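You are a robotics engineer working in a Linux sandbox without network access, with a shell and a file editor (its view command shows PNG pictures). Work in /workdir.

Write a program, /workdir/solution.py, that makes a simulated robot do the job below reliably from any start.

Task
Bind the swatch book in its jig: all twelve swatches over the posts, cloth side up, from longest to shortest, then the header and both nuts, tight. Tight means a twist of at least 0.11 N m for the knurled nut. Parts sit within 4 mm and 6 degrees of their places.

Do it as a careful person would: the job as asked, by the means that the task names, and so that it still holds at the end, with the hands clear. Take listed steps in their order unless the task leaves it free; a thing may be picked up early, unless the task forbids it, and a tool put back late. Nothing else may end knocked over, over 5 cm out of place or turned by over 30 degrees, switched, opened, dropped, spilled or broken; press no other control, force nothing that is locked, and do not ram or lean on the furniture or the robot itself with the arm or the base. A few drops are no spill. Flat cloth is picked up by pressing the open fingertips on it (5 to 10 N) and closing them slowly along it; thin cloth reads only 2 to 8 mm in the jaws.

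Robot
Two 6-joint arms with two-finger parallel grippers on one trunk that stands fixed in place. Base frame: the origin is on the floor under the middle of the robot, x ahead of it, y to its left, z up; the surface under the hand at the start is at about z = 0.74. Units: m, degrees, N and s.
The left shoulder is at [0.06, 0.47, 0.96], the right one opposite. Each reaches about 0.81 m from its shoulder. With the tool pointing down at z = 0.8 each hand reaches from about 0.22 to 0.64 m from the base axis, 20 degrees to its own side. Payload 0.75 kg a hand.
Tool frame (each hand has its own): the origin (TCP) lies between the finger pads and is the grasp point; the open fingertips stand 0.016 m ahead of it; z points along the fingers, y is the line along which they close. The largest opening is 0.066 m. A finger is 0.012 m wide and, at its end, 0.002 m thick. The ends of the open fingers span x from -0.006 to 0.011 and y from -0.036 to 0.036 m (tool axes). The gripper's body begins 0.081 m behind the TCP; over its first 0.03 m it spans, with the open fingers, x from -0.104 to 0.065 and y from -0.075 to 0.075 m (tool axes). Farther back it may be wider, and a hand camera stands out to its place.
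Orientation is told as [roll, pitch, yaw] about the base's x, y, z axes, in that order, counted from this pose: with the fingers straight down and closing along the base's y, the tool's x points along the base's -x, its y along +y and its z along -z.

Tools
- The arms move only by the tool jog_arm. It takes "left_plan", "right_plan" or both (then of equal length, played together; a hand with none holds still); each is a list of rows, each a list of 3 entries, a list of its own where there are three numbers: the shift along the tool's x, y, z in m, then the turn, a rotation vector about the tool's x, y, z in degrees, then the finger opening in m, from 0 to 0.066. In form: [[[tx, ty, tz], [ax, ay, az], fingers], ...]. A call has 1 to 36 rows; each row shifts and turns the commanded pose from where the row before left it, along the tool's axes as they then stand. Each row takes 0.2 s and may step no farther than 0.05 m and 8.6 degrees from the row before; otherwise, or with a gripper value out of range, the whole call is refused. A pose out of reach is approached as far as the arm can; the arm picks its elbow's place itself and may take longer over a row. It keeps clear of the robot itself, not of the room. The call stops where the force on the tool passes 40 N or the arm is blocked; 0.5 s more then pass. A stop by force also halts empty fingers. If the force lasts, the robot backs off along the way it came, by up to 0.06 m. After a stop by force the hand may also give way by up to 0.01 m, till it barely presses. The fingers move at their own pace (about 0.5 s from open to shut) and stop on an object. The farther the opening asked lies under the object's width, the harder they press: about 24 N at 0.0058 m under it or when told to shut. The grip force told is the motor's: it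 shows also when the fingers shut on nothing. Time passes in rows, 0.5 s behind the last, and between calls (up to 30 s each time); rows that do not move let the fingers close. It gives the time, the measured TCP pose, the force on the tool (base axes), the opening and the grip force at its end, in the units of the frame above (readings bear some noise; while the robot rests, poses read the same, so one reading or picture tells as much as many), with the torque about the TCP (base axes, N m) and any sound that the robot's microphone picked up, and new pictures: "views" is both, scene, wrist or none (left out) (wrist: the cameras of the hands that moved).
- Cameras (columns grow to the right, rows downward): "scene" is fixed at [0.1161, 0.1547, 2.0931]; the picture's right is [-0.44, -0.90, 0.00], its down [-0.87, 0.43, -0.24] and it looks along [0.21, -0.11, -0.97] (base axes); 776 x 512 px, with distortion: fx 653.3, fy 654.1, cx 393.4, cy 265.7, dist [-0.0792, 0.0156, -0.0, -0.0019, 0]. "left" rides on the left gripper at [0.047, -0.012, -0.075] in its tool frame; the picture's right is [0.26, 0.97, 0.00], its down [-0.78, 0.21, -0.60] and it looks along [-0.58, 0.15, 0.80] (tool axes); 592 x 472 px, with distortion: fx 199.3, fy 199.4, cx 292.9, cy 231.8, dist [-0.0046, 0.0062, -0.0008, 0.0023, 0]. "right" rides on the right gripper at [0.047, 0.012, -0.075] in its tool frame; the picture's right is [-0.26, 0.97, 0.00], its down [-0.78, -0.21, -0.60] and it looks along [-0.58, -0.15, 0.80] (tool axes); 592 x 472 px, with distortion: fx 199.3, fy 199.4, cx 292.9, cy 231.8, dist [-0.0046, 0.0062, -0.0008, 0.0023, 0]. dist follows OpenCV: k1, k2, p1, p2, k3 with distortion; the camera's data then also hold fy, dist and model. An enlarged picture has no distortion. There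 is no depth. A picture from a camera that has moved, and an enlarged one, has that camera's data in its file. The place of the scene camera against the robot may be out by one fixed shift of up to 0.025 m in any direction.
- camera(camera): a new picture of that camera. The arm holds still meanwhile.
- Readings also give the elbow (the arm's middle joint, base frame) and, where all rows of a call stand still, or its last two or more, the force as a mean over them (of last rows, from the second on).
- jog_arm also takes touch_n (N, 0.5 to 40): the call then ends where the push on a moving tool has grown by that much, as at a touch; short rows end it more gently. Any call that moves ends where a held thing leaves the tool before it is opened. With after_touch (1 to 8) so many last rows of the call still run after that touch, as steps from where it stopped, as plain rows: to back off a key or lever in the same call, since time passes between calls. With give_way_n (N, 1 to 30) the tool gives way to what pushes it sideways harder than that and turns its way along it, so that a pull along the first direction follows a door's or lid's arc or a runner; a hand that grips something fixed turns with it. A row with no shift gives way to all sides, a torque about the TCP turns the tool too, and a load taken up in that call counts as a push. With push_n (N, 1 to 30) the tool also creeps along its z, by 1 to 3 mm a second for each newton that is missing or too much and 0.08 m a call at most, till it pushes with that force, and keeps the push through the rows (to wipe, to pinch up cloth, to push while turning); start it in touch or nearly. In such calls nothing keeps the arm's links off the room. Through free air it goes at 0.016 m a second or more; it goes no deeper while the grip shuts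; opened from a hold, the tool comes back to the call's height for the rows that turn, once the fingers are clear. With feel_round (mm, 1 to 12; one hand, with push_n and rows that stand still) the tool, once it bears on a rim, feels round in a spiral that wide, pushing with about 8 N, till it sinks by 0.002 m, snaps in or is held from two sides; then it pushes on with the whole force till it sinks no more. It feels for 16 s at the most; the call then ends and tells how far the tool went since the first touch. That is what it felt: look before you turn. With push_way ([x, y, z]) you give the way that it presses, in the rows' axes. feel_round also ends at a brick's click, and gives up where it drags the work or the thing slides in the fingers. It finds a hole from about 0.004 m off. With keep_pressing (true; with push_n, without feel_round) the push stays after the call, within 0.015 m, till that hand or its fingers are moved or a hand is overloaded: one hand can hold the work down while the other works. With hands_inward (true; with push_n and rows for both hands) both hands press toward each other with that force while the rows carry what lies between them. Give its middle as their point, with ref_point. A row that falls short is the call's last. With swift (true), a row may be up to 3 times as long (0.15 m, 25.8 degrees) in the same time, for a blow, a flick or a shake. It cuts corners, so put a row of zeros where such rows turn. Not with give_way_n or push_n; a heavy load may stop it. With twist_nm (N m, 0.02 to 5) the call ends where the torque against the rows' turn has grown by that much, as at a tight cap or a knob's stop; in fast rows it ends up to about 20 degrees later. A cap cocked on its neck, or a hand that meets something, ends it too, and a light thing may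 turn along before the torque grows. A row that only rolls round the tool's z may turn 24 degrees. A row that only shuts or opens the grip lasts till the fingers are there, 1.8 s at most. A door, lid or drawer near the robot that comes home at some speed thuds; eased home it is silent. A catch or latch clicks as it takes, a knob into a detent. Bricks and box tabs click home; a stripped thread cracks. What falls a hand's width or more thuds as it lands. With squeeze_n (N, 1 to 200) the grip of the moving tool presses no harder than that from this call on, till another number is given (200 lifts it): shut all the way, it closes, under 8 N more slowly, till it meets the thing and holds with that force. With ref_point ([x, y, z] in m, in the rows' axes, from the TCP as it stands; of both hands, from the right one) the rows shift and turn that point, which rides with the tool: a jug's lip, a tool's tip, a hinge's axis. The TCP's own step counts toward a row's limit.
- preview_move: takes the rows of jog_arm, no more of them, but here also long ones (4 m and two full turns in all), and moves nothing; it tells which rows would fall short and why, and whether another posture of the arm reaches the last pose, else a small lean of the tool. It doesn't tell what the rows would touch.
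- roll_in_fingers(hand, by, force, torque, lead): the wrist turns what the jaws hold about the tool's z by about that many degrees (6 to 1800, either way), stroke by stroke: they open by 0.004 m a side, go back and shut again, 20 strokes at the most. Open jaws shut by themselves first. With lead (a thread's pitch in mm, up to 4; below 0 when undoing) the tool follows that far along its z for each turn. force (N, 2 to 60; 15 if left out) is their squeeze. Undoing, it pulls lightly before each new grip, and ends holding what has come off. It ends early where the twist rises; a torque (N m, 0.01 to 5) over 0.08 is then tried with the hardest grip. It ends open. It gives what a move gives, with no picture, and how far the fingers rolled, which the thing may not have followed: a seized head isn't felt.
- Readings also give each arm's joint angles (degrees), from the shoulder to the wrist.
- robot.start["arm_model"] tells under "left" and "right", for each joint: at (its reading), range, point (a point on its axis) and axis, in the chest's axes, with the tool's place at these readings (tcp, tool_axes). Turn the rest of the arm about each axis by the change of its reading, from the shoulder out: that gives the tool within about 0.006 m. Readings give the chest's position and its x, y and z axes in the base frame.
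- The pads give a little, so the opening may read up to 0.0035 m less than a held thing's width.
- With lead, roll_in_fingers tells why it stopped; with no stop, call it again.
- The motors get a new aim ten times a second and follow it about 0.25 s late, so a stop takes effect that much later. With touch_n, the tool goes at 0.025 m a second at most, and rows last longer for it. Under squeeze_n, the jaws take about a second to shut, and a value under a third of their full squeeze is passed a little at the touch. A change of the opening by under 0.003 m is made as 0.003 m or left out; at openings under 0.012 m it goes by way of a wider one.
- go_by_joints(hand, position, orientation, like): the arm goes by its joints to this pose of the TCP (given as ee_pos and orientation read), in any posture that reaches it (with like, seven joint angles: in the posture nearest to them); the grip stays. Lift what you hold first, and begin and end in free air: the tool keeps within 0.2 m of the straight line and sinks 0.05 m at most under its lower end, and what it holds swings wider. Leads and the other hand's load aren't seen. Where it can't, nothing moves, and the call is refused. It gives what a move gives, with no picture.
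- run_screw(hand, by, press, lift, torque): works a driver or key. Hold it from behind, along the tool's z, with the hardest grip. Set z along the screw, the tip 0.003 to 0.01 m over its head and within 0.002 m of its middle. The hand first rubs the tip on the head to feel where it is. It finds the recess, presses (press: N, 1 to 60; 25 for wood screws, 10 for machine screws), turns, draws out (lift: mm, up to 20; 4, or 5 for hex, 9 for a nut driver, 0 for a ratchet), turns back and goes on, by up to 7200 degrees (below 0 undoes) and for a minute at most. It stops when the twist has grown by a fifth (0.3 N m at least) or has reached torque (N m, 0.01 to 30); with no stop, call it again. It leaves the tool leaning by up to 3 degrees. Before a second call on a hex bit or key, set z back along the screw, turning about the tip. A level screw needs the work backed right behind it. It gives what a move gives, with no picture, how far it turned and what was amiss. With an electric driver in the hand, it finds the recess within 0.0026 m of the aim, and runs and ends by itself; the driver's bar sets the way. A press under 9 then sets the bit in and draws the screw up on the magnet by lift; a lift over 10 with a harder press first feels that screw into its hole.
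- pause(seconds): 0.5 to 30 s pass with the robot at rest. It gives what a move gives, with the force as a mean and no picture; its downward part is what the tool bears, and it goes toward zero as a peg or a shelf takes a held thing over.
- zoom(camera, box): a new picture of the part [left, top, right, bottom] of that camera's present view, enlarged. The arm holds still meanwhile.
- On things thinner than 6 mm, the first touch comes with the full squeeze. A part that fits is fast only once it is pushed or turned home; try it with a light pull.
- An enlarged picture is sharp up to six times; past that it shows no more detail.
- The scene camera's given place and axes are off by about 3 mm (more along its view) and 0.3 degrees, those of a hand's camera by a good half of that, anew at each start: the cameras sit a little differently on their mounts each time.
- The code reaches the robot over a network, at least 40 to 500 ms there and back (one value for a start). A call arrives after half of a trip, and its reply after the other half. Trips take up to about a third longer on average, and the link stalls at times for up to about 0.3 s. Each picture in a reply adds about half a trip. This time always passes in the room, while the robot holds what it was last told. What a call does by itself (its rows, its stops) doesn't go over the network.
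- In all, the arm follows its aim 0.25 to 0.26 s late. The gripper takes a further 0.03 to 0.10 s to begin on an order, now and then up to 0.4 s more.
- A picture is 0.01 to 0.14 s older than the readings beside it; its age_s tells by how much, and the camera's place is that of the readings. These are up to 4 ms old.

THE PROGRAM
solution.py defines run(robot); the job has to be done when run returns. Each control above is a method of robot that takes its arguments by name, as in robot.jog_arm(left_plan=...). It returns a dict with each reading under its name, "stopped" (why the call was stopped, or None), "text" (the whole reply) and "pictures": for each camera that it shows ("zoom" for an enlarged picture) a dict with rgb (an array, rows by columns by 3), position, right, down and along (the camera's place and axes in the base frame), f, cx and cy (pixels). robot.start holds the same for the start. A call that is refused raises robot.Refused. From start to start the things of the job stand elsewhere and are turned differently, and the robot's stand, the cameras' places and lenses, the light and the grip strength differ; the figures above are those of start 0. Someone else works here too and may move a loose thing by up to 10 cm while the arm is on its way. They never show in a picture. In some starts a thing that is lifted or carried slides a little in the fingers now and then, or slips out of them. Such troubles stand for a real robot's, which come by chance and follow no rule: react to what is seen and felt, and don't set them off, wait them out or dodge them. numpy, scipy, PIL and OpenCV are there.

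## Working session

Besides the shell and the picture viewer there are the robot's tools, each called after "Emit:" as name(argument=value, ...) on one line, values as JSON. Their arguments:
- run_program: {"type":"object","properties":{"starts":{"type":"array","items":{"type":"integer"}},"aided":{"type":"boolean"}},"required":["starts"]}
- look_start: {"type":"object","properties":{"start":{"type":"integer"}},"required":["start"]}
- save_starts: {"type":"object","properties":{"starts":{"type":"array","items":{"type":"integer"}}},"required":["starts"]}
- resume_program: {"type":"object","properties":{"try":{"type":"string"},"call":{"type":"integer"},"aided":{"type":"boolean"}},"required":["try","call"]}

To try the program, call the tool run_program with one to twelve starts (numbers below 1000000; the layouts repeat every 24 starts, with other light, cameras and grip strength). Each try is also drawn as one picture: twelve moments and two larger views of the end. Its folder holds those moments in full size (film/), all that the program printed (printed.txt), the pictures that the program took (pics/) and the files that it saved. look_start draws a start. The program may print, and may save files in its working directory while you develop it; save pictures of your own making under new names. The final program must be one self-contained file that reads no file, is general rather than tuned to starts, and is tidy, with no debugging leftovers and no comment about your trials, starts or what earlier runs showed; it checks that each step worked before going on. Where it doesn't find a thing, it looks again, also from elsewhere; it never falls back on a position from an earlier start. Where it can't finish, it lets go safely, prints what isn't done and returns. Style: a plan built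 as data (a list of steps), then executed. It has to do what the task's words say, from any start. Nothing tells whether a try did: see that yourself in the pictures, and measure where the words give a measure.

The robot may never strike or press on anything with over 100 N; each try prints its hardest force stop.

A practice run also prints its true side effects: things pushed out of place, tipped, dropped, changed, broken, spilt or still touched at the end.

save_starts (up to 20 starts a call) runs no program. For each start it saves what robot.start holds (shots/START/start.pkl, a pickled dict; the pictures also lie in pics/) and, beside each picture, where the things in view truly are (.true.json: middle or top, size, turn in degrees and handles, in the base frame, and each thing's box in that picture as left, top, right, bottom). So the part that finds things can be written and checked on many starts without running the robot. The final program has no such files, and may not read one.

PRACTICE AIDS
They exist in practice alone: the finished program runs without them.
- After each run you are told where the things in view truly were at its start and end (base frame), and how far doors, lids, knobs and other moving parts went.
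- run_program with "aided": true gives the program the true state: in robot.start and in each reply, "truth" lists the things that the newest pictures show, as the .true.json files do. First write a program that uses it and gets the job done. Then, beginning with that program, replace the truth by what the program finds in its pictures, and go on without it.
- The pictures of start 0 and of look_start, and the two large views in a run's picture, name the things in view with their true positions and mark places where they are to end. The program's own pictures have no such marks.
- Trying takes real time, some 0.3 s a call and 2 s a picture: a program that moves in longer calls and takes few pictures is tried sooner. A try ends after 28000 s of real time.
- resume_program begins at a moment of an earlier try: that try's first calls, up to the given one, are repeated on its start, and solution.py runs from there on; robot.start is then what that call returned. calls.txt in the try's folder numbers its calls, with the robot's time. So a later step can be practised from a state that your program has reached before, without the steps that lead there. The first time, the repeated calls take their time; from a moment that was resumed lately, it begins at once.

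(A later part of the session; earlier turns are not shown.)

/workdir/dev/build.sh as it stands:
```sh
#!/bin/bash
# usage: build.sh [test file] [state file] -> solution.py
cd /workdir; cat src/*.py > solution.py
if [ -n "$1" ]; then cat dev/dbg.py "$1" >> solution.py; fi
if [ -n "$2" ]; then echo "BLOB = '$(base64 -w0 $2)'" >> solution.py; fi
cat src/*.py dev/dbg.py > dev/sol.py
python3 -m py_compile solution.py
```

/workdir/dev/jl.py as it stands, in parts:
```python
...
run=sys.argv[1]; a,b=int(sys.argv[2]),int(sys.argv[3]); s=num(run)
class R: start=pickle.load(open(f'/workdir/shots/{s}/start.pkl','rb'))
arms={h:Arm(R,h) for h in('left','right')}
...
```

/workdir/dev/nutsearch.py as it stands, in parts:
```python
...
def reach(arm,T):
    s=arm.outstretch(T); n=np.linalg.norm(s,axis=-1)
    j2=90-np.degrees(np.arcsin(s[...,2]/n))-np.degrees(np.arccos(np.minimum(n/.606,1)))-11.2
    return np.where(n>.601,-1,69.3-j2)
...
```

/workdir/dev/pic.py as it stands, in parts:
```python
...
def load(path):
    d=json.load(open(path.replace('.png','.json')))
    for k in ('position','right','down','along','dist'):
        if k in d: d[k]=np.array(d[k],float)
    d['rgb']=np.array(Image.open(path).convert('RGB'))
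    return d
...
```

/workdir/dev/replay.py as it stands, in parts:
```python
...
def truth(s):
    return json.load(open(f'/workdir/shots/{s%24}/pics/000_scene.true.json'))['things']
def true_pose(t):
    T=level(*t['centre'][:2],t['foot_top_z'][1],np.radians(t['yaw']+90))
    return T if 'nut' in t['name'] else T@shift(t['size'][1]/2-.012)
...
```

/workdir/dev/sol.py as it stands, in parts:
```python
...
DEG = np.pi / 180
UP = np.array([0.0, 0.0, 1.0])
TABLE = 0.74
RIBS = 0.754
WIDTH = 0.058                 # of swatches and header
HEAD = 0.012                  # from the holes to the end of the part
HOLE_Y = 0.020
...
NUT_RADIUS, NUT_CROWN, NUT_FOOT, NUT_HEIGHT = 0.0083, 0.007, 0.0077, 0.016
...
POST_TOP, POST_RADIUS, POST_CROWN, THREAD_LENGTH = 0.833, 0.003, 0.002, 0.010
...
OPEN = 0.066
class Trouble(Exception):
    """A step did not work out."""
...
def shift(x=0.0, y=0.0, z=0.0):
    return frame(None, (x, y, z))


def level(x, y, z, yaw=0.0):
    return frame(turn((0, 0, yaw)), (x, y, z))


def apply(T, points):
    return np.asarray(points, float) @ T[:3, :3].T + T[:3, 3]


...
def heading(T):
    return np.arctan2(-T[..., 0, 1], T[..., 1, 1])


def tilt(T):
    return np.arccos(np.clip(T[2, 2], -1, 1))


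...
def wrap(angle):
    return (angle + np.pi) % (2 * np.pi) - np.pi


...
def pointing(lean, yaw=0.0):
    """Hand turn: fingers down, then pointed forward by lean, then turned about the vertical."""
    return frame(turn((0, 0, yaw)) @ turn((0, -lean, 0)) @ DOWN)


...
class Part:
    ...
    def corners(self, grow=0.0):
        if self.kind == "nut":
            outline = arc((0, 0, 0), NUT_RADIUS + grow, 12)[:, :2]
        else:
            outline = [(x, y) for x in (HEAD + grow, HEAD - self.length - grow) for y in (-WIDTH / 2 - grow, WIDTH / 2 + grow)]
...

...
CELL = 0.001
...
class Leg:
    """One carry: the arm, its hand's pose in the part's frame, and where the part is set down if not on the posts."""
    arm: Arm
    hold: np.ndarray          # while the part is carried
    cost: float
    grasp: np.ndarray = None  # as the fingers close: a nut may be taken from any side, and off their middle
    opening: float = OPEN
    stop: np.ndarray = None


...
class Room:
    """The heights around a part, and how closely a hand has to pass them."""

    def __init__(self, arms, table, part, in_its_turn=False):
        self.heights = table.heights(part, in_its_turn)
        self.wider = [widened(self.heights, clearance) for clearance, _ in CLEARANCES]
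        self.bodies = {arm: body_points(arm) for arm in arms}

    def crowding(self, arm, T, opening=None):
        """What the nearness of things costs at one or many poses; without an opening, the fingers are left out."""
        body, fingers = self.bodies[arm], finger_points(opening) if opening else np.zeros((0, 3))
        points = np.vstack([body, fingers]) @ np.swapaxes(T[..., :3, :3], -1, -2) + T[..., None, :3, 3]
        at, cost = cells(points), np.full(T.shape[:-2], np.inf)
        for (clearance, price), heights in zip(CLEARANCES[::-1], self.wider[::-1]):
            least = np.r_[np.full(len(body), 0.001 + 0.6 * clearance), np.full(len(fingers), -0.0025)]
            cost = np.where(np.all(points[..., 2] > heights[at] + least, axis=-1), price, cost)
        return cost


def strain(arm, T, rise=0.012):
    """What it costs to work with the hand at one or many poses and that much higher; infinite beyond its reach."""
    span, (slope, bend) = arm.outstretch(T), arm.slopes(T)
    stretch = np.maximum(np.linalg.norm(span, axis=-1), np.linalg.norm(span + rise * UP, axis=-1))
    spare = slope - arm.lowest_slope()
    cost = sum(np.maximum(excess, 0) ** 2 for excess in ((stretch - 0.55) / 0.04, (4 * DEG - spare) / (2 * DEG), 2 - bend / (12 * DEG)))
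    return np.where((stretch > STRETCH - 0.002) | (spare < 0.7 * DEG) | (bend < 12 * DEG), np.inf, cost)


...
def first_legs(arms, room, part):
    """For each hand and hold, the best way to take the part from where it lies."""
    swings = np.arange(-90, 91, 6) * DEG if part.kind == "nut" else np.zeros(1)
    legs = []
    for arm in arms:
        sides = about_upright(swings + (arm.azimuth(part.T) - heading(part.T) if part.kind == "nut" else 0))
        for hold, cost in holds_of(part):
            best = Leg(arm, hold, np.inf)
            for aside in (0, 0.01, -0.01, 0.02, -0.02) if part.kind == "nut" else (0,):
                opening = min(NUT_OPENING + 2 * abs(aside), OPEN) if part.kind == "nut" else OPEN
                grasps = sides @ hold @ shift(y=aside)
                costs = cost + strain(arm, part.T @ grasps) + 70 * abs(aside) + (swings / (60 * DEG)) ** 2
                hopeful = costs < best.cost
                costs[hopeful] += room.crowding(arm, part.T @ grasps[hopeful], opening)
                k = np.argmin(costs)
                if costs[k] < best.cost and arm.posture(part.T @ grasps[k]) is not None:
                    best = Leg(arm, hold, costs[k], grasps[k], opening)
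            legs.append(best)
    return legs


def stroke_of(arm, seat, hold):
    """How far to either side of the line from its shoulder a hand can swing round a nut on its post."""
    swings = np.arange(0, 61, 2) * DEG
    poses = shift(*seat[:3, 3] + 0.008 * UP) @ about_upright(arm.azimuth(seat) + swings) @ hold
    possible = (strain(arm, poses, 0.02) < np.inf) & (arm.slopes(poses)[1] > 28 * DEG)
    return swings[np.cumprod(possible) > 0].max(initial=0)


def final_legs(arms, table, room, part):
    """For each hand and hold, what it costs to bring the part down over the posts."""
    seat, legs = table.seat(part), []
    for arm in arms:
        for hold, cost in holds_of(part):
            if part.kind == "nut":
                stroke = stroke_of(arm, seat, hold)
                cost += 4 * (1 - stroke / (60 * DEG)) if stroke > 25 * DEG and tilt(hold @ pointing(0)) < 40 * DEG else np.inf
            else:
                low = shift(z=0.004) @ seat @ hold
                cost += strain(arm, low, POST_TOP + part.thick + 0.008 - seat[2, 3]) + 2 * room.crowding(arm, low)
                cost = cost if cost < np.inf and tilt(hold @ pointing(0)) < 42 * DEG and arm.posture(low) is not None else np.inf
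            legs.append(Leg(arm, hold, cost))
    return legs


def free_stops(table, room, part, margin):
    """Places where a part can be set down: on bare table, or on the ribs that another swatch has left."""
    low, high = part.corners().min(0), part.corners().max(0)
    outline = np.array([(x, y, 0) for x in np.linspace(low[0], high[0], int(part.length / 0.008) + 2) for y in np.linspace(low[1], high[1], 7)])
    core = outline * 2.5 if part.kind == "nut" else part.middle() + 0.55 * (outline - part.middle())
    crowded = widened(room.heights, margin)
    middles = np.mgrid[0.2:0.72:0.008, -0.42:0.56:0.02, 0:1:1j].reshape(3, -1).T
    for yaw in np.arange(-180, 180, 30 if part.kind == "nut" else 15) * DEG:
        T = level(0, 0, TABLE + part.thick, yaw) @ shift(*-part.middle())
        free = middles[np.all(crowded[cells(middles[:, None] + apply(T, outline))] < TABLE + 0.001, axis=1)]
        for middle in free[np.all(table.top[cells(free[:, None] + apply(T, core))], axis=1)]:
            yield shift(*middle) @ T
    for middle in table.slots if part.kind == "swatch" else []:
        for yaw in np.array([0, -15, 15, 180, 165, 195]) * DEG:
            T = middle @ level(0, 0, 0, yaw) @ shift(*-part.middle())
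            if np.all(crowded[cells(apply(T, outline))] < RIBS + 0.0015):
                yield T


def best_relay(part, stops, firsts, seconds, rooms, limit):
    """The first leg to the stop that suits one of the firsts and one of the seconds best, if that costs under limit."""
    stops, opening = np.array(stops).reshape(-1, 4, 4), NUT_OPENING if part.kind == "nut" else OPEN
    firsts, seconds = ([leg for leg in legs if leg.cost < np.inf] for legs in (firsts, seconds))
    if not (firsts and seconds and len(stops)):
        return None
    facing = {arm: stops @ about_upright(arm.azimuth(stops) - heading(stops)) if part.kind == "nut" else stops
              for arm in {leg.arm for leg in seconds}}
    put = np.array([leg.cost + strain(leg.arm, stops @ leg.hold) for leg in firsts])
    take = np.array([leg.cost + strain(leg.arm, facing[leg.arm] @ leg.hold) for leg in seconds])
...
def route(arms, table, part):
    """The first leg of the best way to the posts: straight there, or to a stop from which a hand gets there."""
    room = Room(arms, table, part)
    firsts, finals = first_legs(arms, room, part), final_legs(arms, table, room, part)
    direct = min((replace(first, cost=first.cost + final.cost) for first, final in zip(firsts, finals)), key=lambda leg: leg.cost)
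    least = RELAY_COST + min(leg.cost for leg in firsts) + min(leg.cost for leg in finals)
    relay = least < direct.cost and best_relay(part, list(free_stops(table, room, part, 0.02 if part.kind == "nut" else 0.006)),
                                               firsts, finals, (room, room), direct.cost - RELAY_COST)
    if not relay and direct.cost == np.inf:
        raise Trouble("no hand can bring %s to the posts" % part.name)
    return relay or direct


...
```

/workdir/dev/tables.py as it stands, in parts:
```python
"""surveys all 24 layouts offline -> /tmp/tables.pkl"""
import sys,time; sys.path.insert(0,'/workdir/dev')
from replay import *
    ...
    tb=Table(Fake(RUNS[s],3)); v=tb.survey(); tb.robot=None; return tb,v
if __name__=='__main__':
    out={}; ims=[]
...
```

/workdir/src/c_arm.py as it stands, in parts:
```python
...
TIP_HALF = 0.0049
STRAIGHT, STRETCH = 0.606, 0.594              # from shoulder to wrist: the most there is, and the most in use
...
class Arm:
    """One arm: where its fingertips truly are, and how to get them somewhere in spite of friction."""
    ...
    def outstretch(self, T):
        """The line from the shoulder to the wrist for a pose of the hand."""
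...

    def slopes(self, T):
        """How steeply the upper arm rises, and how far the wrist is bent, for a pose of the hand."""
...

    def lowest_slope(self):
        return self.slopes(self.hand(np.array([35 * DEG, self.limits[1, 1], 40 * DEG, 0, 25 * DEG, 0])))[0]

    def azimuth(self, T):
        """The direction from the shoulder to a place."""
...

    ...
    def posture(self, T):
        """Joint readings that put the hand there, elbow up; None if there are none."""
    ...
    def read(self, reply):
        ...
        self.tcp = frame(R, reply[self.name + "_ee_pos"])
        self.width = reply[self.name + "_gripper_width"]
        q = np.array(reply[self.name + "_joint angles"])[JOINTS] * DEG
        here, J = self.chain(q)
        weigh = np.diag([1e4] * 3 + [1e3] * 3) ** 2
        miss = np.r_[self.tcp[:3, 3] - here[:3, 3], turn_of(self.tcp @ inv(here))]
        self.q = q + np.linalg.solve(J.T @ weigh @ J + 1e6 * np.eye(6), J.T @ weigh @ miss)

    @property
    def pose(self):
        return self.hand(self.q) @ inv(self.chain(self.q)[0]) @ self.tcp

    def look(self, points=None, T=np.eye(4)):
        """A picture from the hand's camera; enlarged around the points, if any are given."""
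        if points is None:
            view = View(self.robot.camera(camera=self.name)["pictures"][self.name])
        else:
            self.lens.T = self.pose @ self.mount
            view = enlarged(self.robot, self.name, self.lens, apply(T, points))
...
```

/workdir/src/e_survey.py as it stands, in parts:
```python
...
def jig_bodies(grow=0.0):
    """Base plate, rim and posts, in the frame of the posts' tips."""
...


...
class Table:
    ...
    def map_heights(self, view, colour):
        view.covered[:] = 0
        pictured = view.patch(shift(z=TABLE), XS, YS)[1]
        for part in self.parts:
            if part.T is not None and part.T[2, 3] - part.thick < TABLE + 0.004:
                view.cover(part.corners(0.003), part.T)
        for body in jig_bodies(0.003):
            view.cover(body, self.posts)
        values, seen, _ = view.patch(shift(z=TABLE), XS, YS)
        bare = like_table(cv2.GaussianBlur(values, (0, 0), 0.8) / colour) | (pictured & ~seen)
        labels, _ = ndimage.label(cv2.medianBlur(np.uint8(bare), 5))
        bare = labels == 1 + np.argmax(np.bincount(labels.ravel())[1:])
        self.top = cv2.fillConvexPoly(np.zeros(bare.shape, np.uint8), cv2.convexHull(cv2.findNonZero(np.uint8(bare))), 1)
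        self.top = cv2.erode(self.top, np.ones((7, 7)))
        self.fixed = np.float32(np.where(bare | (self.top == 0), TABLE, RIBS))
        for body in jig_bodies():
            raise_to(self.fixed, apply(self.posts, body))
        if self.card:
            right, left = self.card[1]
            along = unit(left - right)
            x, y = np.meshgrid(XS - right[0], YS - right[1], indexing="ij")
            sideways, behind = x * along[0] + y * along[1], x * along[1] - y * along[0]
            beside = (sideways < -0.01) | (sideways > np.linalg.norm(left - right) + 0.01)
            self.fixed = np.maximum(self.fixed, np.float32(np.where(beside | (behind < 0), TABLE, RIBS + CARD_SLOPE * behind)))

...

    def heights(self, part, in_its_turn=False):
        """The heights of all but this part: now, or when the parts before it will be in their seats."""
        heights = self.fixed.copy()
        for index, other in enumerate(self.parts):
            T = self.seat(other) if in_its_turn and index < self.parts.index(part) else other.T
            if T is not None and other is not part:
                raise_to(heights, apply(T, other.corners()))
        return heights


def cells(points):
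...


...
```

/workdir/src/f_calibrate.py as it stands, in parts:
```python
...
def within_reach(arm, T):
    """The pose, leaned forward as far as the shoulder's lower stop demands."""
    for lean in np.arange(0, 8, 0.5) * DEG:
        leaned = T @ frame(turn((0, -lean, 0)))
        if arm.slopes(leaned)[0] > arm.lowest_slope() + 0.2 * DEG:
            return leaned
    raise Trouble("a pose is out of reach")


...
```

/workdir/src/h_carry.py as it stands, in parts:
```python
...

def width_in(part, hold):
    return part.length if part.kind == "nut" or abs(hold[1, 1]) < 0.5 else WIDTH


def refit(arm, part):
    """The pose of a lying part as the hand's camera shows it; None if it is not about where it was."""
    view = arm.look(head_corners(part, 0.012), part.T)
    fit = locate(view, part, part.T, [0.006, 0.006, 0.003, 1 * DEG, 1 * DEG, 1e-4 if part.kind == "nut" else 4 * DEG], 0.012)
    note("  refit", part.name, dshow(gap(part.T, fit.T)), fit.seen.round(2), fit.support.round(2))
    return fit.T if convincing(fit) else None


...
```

```bash
cd /workdir; cp -r src /tmp/src_bak2; cat > src/g_route.py <<'E'
# ---------------------------------------------------------------- which hand takes a part, and how

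RELAY_COST = 2.5
CLEARANCES = [(0.008, 0.0), (0.005, 1.0), (0.003, 3.0), (0.0015, 6.0), (0.0, 10.0)]      # around the hand, and what each costs
NUT_OPENING = 0.029
NUT_GAPS = [(0.0062, 0.0062), (0.0062, 0.024), (0.0062, 0.043), (0.004, 0.004), (0.004, 0.02), (0.004, 0.045)]
FINGER_LENGTH, FLARE_LENGTH, TIP_THICK = 0.09, 0.06, 0.0025
FLARE_WIDE, FLARE_IN, FLARE_OUT = 0.36, 0.11, 0.42                          # how a finger grows from its tip
HAND_BODY = [((-0.022, -0.075, -0.117), (0.017, 0.075, -0.090)),            # rail
             ((-0.037, -0.040, -0.117), (0.028, 0.040, -0.100)),
             ((-0.110, -0.022, -0.153), (-0.037, 0.022, -0.105)),           # unused camera
             ((-0.032, -0.032, -0.210), (0.032, 0.032, -0.125))]            # wrist


@dataclass
class Leg:
    """One carry: the arm, its hand's pose in the part's frame, and where the part is set down if not on the posts."""
    part: Part
    arm: Arm
    hold: np.ndarray          # while the part is carried
    cost: float
    grasp: np.ndarray = None  # as the fingers close: a nut may be taken from any side, and off their middle
    opening: float = OPEN
    stop: np.ndarray = None


def body_boxes(arm):
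    y = arm.told_mount[1, 3]
    return np.array(HAND_BODY + [((0.03, y - 0.014, -0.115), (0.062, y + 0.014, -0.086))])


def box_points(low, high):
    grid = np.stack(np.meshgrid(*[np.linspace(a, b, int((b - a) / 0.014) + 2) for a, b in zip(low, high)]), -1).reshape(-1, 3)
    return grid[(grid[:, 0] == low[0]) | (grid[:, 0] == high[0]) | (grid[:, 2] == high[2])]


def finger_points(opening):
    depth = np.r_[0:0.02:0.003, 0.02:FINGER_LENGTH:0.01]
    flare = np.minimum(depth, FLARE_LENGTH)
    section = [(-1, 0, FLARE_IN), (1, 0, FLARE_IN)] + [(x, TIP_THICK, FLARE_OUT) for x in (-0.7, 0, 0.7)]
    return np.vstack([np.c_[x * (TIP_HALF + FLARE_WIDE * flare), side * (opening / 2 + y + slope * flare), -depth]
                      for side in (-1, 1) for x, y, slope in section])


def distance_from_hand(arm, points, jaws):
    """For points in the hand's frame; negative inside it. The fingers count at all openings between those in jaws."""
    outside = [np.maximum(low - points, points - high) for low, high in body_boxes(arm)]
    if jaws:
        x, y, z = np.moveaxis(points, -1, 0)
        flare = np.clip(-z, 0, FLARE_LENGTH)
        sideways = np.maximum(min(jaws) / 2 + FLARE_IN * flare - abs(y), abs(y) - max(jaws) / 2 - TIP_THICK - FLARE_OUT * flare)
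        outside.append(np.stack([abs(x) - TIP_HALF - FLARE_WIDE * flare, sideways, np.maximum(z, -FINGER_LENGTH - z)], -1))
    return np.min([np.linalg.norm(np.maximum(d, 0), axis=-1) + np.minimum(d.max(-1), 0) for d in outside], axis=0)


def widened(heights, radius):
    return cv2.dilate(heights, cv2.getStructuringElement(cv2.MORPH_ELLIPSE, (2 * round(radius / CELL) + 1,) * 2))


class Room:
    """The heights around a part, and how closely a hand has to pass them."""

    def __init__(self, arms, table, part, in_its_turn=False, without=None):
        self.heights = table.heights(part, in_its_turn, without)
        self.wider = [widened(self.heights, clearance) for clearance, _ in CLEARANCES]
        self.posts = apply(table.posts, [(0, y, -down) for y in (-HOLE_Y, HOLE_Y) for down in np.arange(POST_RADIUS, 0.07, 0.004)])
        self.bodies = {arm: np.vstack([box_points(*box) for box in body_boxes(arm)]) for arm in arms}

    def crowding(self, arm, poses, jaws=()):
        """What the nearness of things costs at each pose, with the fingers at the openings in jaws or left out."""
        poses = poses.reshape(-1, 4, 4)
        spare = distance_from_hand(arm, (self.posts - poses[:, None, :3, 3]) @ poses[:, :3, :3], jaws).min(1, initial=1) - POST_RADIUS
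        costs = np.where(spare > -0.002, 6 * np.maximum(1 - spare / 0.008, 0) ** 2, np.inf)
        T, body = poses[costs < np.inf], self.bodies[arm]
        points = np.vstack([body] + [finger_points(opening) for opening in jaws]) @ T[:, :3, :3].transpose(0, 2, 1) + T[:, None, :3, 3]
        at, cost = cells(points), np.full(len(T), np.inf)
        for (clearance, price), heights in zip(CLEARANCES[::-1], self.wider[::-1]):
            least = np.where(np.arange(points.shape[1]) < len(body), 0.001 + 0.6 * clearance, -0.002)
            cost[np.all(points[..., 2] > heights[at] + least, axis=1)] = price
        costs[costs < np.inf] += cost
        return costs


def strain(arm, T, rise=0.012):
    """What it costs to work with the hand at one or many poses and that much higher; infinite beyond its reach."""
    span, (slope, bend) = arm.outstretch(T), arm.slopes(T)
    stretch = np.maximum(np.linalg.norm(span, axis=-1), np.linalg.norm(span + rise * UP, axis=-1))
    spare = slope - arm.lowest_slope
    cost = sum(np.maximum(excess, 0) ** 2 for excess in ((stretch - 0.55) / 0.04, (4 * DEG - spare) / (2 * DEG), 2 - bend / (12 * DEG)))
    return np.where((stretch > STRETCH - 0.002) | (spare < 0.7 * DEG) | (bend < 12 * DEG), np.inf, cost)


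def about_upright(angles):
    return np.array([level(0, 0, 0, angle) for angle in angles])


def crosswise(hold):
    return abs(hold[1, 1]) < 0.5


def width_in(part, hold):
    return part.length if part.kind == "nut" or crosswise(hold) else WIDTH


def jaws_for(part, hold):
    """How wide the fingers are as they come down beside a part, and as they hold it."""
    return NUT_OPENING if part.kind == "nut" else min(width_in(part, hold) + 0.014, OPEN), width_in(part, hold)


def holds_of(part):
    """Ways to hold a part, with their costs: flat ones by their sides, the fingertips level with their underside."""
    if part.kind == "nut":
        return [(shift(z=higher - 0.008 + 0.003 * lean) @ pointing(lean) @ shift(z=0.0015), (lean / (25 * DEG) - 1) ** 2 + 800 * higher)
                for higher in (0, 0.002) for lean in np.arange(6, 58, 3) * DEG]
    balance = part.middle()[0]
    places = [(x, 0) for x in balance + np.array([0, 0.02, -0.02, -0.013]) if HEAD - part.length + 0.007 < x < -0.008]
    places += [(balance, yaw) for yaw in (-90 * DEG, 90 * DEG) if part.kind == "header"]
    return [(shift(x, 0, TIP_HALF * abs(np.sin(lean)) - part.thick) @ pointing(lean, yaw), (lean / (32 * DEG)) ** 2 + 20 * abs(x - balance) + abs(yaw))
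            for x, yaw in places for lean in np.arange(-30, 51, 5) * DEG]


def grasps_for(arm, part, hold):
    """Sets of grasps that become this hold as the fingers shut: their poses, the opening, and what each costs."""
    if part.kind == "nut":
        swings = np.arange(-90, 91, 3) * DEG
        around = about_upright(swings + arm.azimuth(part.T) - heading(part.T)) @ hold
        for near, far in NUT_GAPS:
            for aside in {(far - near) / 2, (near - far) / 2}:
                yield around @ shift(y=aside), part.length + near + far, (swings / (60 * DEG)) ** 2 + 70 * abs(aside) + 700 * (0.0062 - near)
    else:
        swings = np.array([0, -6, 6, -12, 12] if part.kind == "header" else [0]) * DEG
        yield shift(*hold[:3, 3]) @ about_upright(swings) @ shift(*-hold[:3, 3]) @ hold, jaws_for(part, hold)[0], abs(swings) / (4 * DEG)


def first_legs(arms, room, part):
    """For each hand and hold, the best way to take the part from where it lies."""
    legs, blocked = [], widened(room.heights, NUT_RADIUS - 0.002) > part.T[2, 3] - part.thick + 0.003
    for arm in arms:
        for hold, cost in holds_of(part):
            best = Leg(part, arm, hold, np.inf)
            for grasps, opening, extra in grasps_for(arm, part, hold):
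                poses = part.T @ grasps
                costs = cost + extra + strain(arm, poses)
                if part.kind == "nut" and opening > NUT_OPENING + 0.002:
                    costs[blocked[cells(poses[:, :3, 3])]] = np.inf
                hopeful = costs < best.cost
                if hopeful.any():
                    costs[hopeful] += room.crowding(arm, poses[hopeful], (opening, width_in(part, hold)))
                k = np.argmin(costs)
                if costs[k] < best.cost and arm.posture(poses[k]) is not None:
                    best = Leg(part, arm, hold, costs[k], grasps[k], opening)
            legs.append(best)
    return legs


def stroke_of(arm, seat, hold):
    """How far to either side of the line from its shoulder a hand can swing round a nut on its post."""
    swings = np.arange(0, 61, 2) * DEG
    poses = shift(*seat[:3, 3] + 0.008 * UP) @ about_upright(arm.azimuth(seat) + swings) @ hold
    possible = (strain(arm, poses, 0.02) < np.inf) & (arm.slopes(poses)[1] > 28 * DEG)
    return swings[np.cumprod(possible) > 0].max(initial=0)


def final_legs(arms, table, room, part):
    """For each hand and hold, what it costs to bring the part down over the posts."""
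    seat, legs = table.seat(part), []
    for arm in arms:
        for hold, cost in holds_of(part):
            lean = tilt(hold @ pointing(0, heading(hold)).T)
            if part.kind == "nut":
                stroke = stroke_of(arm, seat, hold)
                cost += 4 * (1 - stroke / (60 * DEG)) if stroke > 25 * DEG and lean < 40 * DEG else np.inf
            else:
                low = shift(z=0.004) @ seat @ hold
                cost += strain(arm, low, POST_TOP + part.thick + 0.008 - seat[2, 3]) + 2 * room.crowding(arm, low)[0]
                cost = cost if cost < np.inf and lean < 42 * DEG and not crosswise(hold) and arm.posture(low) is not None else np.inf
            legs.append(Leg(part, arm, hold, cost))
    return legs


def cheapest(legs):
    return min(legs, key=lambda leg: leg.cost)


def free_stops(table, room, part, margin):
    """Places where a part can be set down: on bare table, or on the ribs that another swatch has left."""
    low, high = part.corners().min(0), part.corners().max(0)
    outline = np.array([(x, y, 0) for x in np.linspace(low[0], high[0], int(part.length / 0.008) + 2) for y in np.linspace(low[1], high[1], 7)])
    core = outline * 4 if part.kind == "nut" else part.middle() + 0.55 * (outline - part.middle())
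    crowded = widened(room.heights, margin)
    middles = np.mgrid[0.2:0.72:0.008, -0.42:0.56:0.02, 0:1:1j].reshape(3, -1).T
    for yaw in np.arange(-180, 180, 30 if part.kind == "nut" else 15) * DEG:
        T = level(0, 0, TABLE + part.thick, yaw) @ shift(*-part.middle())
        free = middles[np.all(crowded[cells(middles[:, None] + apply(T, outline))] < TABLE + 0.001, axis=1)]
        for middle in free[np.all(table.top[cells(free[:, None] + apply(T, core))], axis=1)]:
            yield shift(*middle) @ T
    for middle in table.slots if part.kind == "swatch" else []:
        for yaw in np.array([0, -15, 15, 180, 165, 195]) * DEG:
            T = middle @ level(0, 0, 0, yaw) @ shift(*-part.middle())
            if np.all(crowded[cells(apply(T, outline))] < RIBS + 0.0015):
                yield T


def best_relay(part, stops, firsts, seconds, rooms, limit=np.inf):
    """The first leg to the stop that suits one of the firsts and one of the seconds best, if that costs under limit."""
    stops = np.array(stops).reshape(-1, 4, 4)
    firsts, seconds = (sorted((leg for leg in legs if leg.cost < np.inf), key=lambda leg: leg.cost)[:45] for legs in (firsts, seconds))
    if not (firsts and seconds and len(stops)):
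        return None
    facing = {arm: stops @ about_upright(arm.azimuth(stops) - heading(stops)) if part.kind == "nut" else stops
              for arm in {leg.arm for leg in seconds}}
    walk = 2 * np.linalg.norm(stops[:, :2, 3] - part.T[:2, 3], axis=1)
    put = np.array([leg.cost + walk + strain(leg.arm, stops @ leg.hold) for leg in firsts])
    take = np.array([leg.cost + strain(leg.arm, facing[leg.arm] @ leg.hold) for leg in seconds])

    def first_that_fits(legs, costs, room, place, limit):
        best = None
        for i in np.argsort(costs)[:8]:
            if costs[i] < limit:
                T = place(legs[i].arm) @ legs[i].hold
                cost = costs[i] + room.crowding(legs[i].arm, T, jaws_for(part, legs[i].hold))[0]
                if cost < limit and legs[i].arm.posture(T) is not None:
                    best, limit = legs[i], cost
        return best, limit
    relay, bounds = None, put.min(0) + take.min(0)
    for k in np.argsort(bounds)[:400]:
        if bounds[k] >= limit - 0.1:
            break
        first, cost = first_that_fits(firsts, put[:, k], rooms[0], lambda arm: stops[k], limit - take[:, k].min())
        second, more = first_that_fits(seconds, take[:, k], rooms[1], lambda arm: facing[arm][k], limit - cost) if first else (None, 0)
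        if second:
            relay, limit = replace(first, cost=cost + more, stop=stops[k]), cost + more
            relay.then = second  # debug
    return relay


def route(arms, table, part, without=None):
    """The first leg of the best way to the posts, straight there or by a stop; None if there is no way."""
    room = Room(arms, table, part, without=without)
    firsts, finals = first_legs(arms, room, part), final_legs(arms, table, room, part)
    direct = cheapest(replace(first, cost=first.cost + final.cost) for first, final in zip(firsts, finals))
    if RELAY_COST + cheapest(firsts).cost + cheapest(finals).cost < direct.cost:
        stops = list(free_stops(table, room, part, 0.02 if part.kind == "nut" else 0.006))
        direct = best_relay(part, stops, firsts, finals, (room, room), direct.cost - RELAY_COST) or direct
    return direct if direct.cost < np.inf else None


def way_aside(arms, table, part, away_from=None):
    """A leg that takes a part to an open place beside the line of the jig; None if there is none."""
    rooms = Room(arms, table, part), Room(arms, table, part, in_its_turn=True)
    stops = [T for T in free_stops(table, rooms[0], part, 0.02) if abs(T[1, 3] - table.posts[1, 3]) > 0.17 and T[0, 3] > 0.35
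             and (away_from is None or np.linalg.norm(T[:2, 3] - away_from.T[:2, 3]) > 0.15)]
    firsts = first_legs(arms, rooms[0], part)
    return (best_relay(part, stops, firsts, final_legs(arms, table, rooms[1], part), rooms)
            or best_relay(part, stops, firsts, [Leg(part, arm, hold, cost) for arm in arms for hold, cost in holds_of(part)], rooms))


def gets_shut_in(arms, table, part):
    """Whether the growing stack would make a part much harder to take than it is now."""
    if np.linalg.norm(part.T[:2, 3] - table.posts[:2, 3]) > 0.2:
        return False
    now, later = (cheapest(first_legs(arms, Room(arms, table, part, turn), part)).cost for turn in (False, True))
    return later > now + 1.5


def next_leg(arms, table, part):
    """The next carry that gets a part nearer to the posts; it may be one that clears another part out of its way."""
    leg = route(arms, table, part)
    others = [other for other in table.parts if other is not part and other.T is not None and not other.placed]
    others.sort(key=lambda other: np.linalg.norm(other.T[:2, 3] - part.T[:2, 3]) - 0.2 * (other.kind != "swatch"))
    for other in others[:6]:
        if leg is None and route(arms, table, part, without=other):
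            leg = way_aside(arms, table, other, away_from=part)
    leg = leg or way_aside(arms, table, part, away_from=part)
    if leg is None:
        raise Trouble("no hand can bring %s to the posts" % part.name)
    return leg


E
python3 - <<'E'
import re
def sub(path, old, new, count=1):
    s=open(path).read(); assert old in s, (path, old); open(path,'w').write(s.replace(old,new) if count==0 else s.replace(old,new,count))
A='src/c_arm.py'
sub(A,'''    def lowest_slope(self):
        return''','''    @property
    def lowest_slope(self):
        return''')
sub('src/f_calibrate.py','arm.lowest_slope()','arm.lowest_slope')
E='src/e_survey.py'
sub(E,'''    def heights(self, part, in_its_turn=False):
        """The heights of all but this part: now, or when the parts before it will be in their seats."""''','''    def heights(self, part, in_its_turn=False, without=None):
        """The heights of all but this part: now, or when the parts before it will be in their seats."""''')
sub(E,'if T is not None and other is not part:','if T is not None and other not in (part, without):')
sub(E,'''        for body in jig_bodies():
            raise_to''','''        for body in jig_bodies()[:2]:
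            raise_to''')
E
cat > dev/synth.py <<'E'
import sys,time,copy; sys.path.insert(0,'/workdir/dev')
from replay import *
def synth(s):
    class R: start=pickle.load(open(f'/workdir/shots/{s}/start.pkl','rb'))
    arms=[Arm(R,h) for h in('left','right')]; tb=pickle.load(open('/tmp/tables.pkl','rb'))[s]; tr=truth(s)
    names='black brown red orange yellow green teal blue purple pink beige white'.split()
    g=lambda n:[t for t in tr if t['name'].startswith(n)]
    off=np.mean([p.T[:2,3]-true_pose(g(n)[0])[:2,3] for p,n in zip(tb.swatches,names) if g(n)],axis=0)
    for a in arms: a.errors[6:8]=off
    return arms,tb
def lean_of(G): return round(np.arctan2(np.hypot(G[0,2],G[1,2])*np.sign(G[:2,2]@-G[:2,0]),-G[2,2])/DEG)
def tell(l):
    p=l.part; o='%s%d'%(l.arm.name[0],lean_of(l.hold))
    if p.kind=='nut': o+='[az%d o%d z%.0f]'%(wrap(heading(p.T@l.grasp)-l.arm.azimuth(p.T))/DEG,l.opening*1000,l.grasp[2,3]*1000)
    elif abs(heading(l.grasp))>.01: o+='[y%d]'%round(heading(l.grasp)/DEG)
    if l.stop is not None: o+='>%s>%s%d'%('rib' if l.stop[2,3]>.757 else '%.2f,%.2f'%tuple(l.stop[:2,3]),l.then.arm.name[0],lean_of(l.then.hold))
    return o+'(%.0f)'%l.cost
def check(s):
    arms,tb=synth(s)
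    out=[]; t0=time.time()
    for _ in range(5):
        l=next(filter(None,(way_aside(arms,tb,p) for p in tb.nuts+[tb.header] if gets_shut_in(arms,tb,p))),None)
        if not l: break
        out.append('EARLY%d:'%tb.parts.index(l.part)+tell(l)); l.part.T=l.stop
    for k,p in enumerate(tb.parts):
        try:
            for n in range(5):
                l=next_leg(arms,tb,p)
                if l.cost>(8 if k<12 else 6) or l.part is not p or n>1: out.append('%d:'%tb.parts.index(l.part)+tell(l))
                elif l.stop is not None: out.append('%d>'%k)
                if l.part.kind=='swatch' and l.part.T[2,3]>.755: tb.slots.append(l.part.T@shift(*l.part.middle()))
                if l.stop is None: break
                l.part.T=l.stop
        except Trouble as e: out.append('%d:FAIL'%k)
        p.T=tb.seat(p); p.placed=True
    return '%d %s %.0fs'%(s,' '.join(out),time.time()-t0)
if __name__=='__main__':
    from multiprocessing import Pool
    cv2.setNumThreads(1)
    for r in Pool(2).imap(check,list(map(int,sys.argv[1:])) or range(24)): print(r,flush=True)
E
cat >> src/e_survey.py <<'E'


E
sed -i 's/^def width_in(part, hold):\n.*//' src/h_carry.py; python3 - <<'E'
s=open('/workdir/src/h_carry.py').read()
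a=s.index('def width_in'); b=s.index('def refit'); open('/workdir/src/h_carry.py','w').write(s[:a]+s[b:])
E
dev/build.sh; python3 dev/tables.py > /dev/null; OMP_NUM_THREADS=1 timeout 300 python3 dev/synth.py 6 10 17 23 9 21
```

```text
6 EARLY13:l39[az-17 o65 z-7]>0.65,0.24>l24(7) 2> 4> 6> 8> 9> 14:r42[az-5 o24 z-5]>0.30,0.00>l24(15) 34s
10 EARLY13:l48[az23 o24 z-4]>0.68,0.30>l33(16) 12:l0>0.36,0.45>l30(2) 0> 0:l15(2) 2> 4> 6> 8> 9> 14> 36s
17 EARLY13:l48[az-12 o65 z-6]>0.69,0.32>l27(6) EARLY12:l25[y6]>0.70,0.40>l25(5) 0> 2> 4> 6> 8> 9> 28s
23 EARLY13:l57[az29 o29 z-6]>0.67,0.44>l24(14) 2> 4> 6> 8> 9> 22s
9 EARLY14:l51[az-32 o29 z-6]>0.36,-0.14>l39(7) 0> 2> 4> 6> 8> 9> 25s
21 EARLY13:l18[az36 o29 z-8]>0.63,0.26>l24(5) 2> 4> 6> 8> 9> 23s
```

```bash
cd /workdir; ls; ls src dev; wc -l src/*.py; cat dev/build.sh; cat dev/dbg.py
```

```text
__pycache__
dev
pics
runs
shots
solution.py
src
start0
dev:
ba.py
build.sh
calfit.py
dbg.py
fits.py
jdata.py
jl.py
kin.py
lib0.py
mont.py
nutopt.py
nutsearch.py
pic.py
replay.py
s0.bin
s3.bin
sol.py
synth.py
t_cal.py
t_nut.py
t_nut2.py
t_nut3.py
t_pick.py
t_shape.py
t_survey.py
tables.py
vis.py

src:
a_geometry.py
b_view.py
c_arm.py
d_parts.py
e_survey.py
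f_calibrate.py
g_route.py
h_carry.py
i_nuts.py
  109 src/a_geometry.py
  183 src/b_view.py
  312 src/c_arm.py
  281 src/d_parts.py
  180 src/e_survey.py
   92 src/f_calibrate.py
  279 src/g_route.py
  148 src/h_carry.py
   60 src/i_nuts.py
 1644 total
#!/bin/bash
# usage: build.sh [test file] [state file] -> solution.py
cd /workdir; cat src/*.py > solution.py
if [ -n "$1" ]; then cat dev/dbg.py "$1" >> solution.py; fi
if [ -n "$2" ]; then echo "BLOB = '$(base64 -w0 $2)'" >> solution.py; fi
cat src/*.py dev/dbg.py > dev/sol.py
python3 -m py_compile solution.py
# ---- development only
import pickle, traceback
np.set_printoptions(precision=4, suppress=True, linewidth=200)
LOG = []; STATE = {'n': 0, 't': 0, 'pics': 0}; FITS = []
NOTES = []
class Spy:
    def __init__(s, robot):
        s._r = robot; s.start = robot.start; s.Refused = robot.Refused; s.truth = robot.start.get('truth')
    def __getattr__(s, name):
        def call(**k):
            r = getattr(s._r, name)(**k); STATE['n'] += 1; STATE['t'] = r.get('time', STATE['t'])
            LOG.append((STATE['n'], name, k, {a: (b if a != 'pictures' else {c: {x: y for x, y in p.items() if x != 'rgb'} for c, p in b.items()}) for a, b in r.items()}))
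            STATE['pics'] += len(r.get('pictures') or {})
            if r.get('truth'): s.truth = r['truth']
            if 'heard' in r.get('text', '') or 'sound' in r.get('text', ''): note('SOUND', [l for l in r['text'].split('\n') if 'heard' in l or 'sound' in l])
            return r
        return call
def note(*a):
    NOTES.append('%d t%.0f ' % (STATE['n'], STATE['t']) + ' '.join(str(x) for x in a))
def dump(**more):
    pickle.dump(LOG, open('log.pkl', 'wb')); open('notes.txt', 'w').write('\n'.join(NOTES) + '\n')
    pickle.dump(FITS, open('fits.pkl', 'wb'))
    if more: pickle.dump(more, open('more.pkl', 'wb'))
def mm(v): return np.round(np.array(v) * 1000, 1)
def show(T): return '%s yaw %.1f tilt %s' % (mm(T[:3, 3]), heading(T) / DEG, np.round(T[:2, 2] / DEG, 1))
def dshow(d): return '%s %s' % (mm(d[:3]), np.round(np.array(d[3:]) / DEG, 1))
def freeze(arms, table):
    import zlib
    A = [{k: v for k, v in a.__dict__.items() if k not in ('robot', 'reply', 'lens', 'held')} for a in arms]
    B = {k: v for k, v in table.__dict__.items() if k not in ('robot', 'swatches', 'header', 'nuts', 'parts')}
    L = [{k: v for k, v in a.lens.__dict__.items() if k not in ('img',)} for a in arms]
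    held = [table.parts.index(a.held) if a.held else None for a in arms]
    open('state_%d.bin' % STATE['n'], 'wb').write(zlib.compress(pickle.dumps((A, B, L, held, [(p.T, p.placed) for p in table.parts]))))
def thaw(robot, blob):
    import zlib, base64
    A, B, L, held, P = pickle.loads(zlib.decompress(base64.b64decode(blob)))
    table = Table(robot); table.__dict__.update(B); arms = []
    for p, (T, placed) in zip(table.parts, P): p.T, p.placed = T, placed
    for a, l, h in zip(A, L, held):
        arm = Arm.__new__(Arm); arm.__dict__.update(a); arm.robot = robot
        arm.lens = View.__new__(View); arm.lens.__dict__.update(l); arm.held = None if h is None else table.parts[h]; arms.append(arm)
    return arms, table

def _record(name):
    import zlib
    inner = globals()[name]
    def wrapped(view, part, *a, **k):
        item = dict(n=STATE['n'], pic=STATE['pics'], name=name, T=view.T.copy(), covered=zlib.compress(view.covered.tobytes()), hand=getattr(view, 'hand', None),
                    part=(part.kind, part.name, part.length, part.thick) if isinstance(part, Part) else part, a=a, k=k)
        r = inner(view, part, *a, **k); item['result'] = r.T if isinstance(r, Fit) else r; FITS.append(item)
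        return r
    globals()[name] = wrapped
for _n in ('locate', 'fit_posts'):
    if _n in globals(): _record(_n)
```

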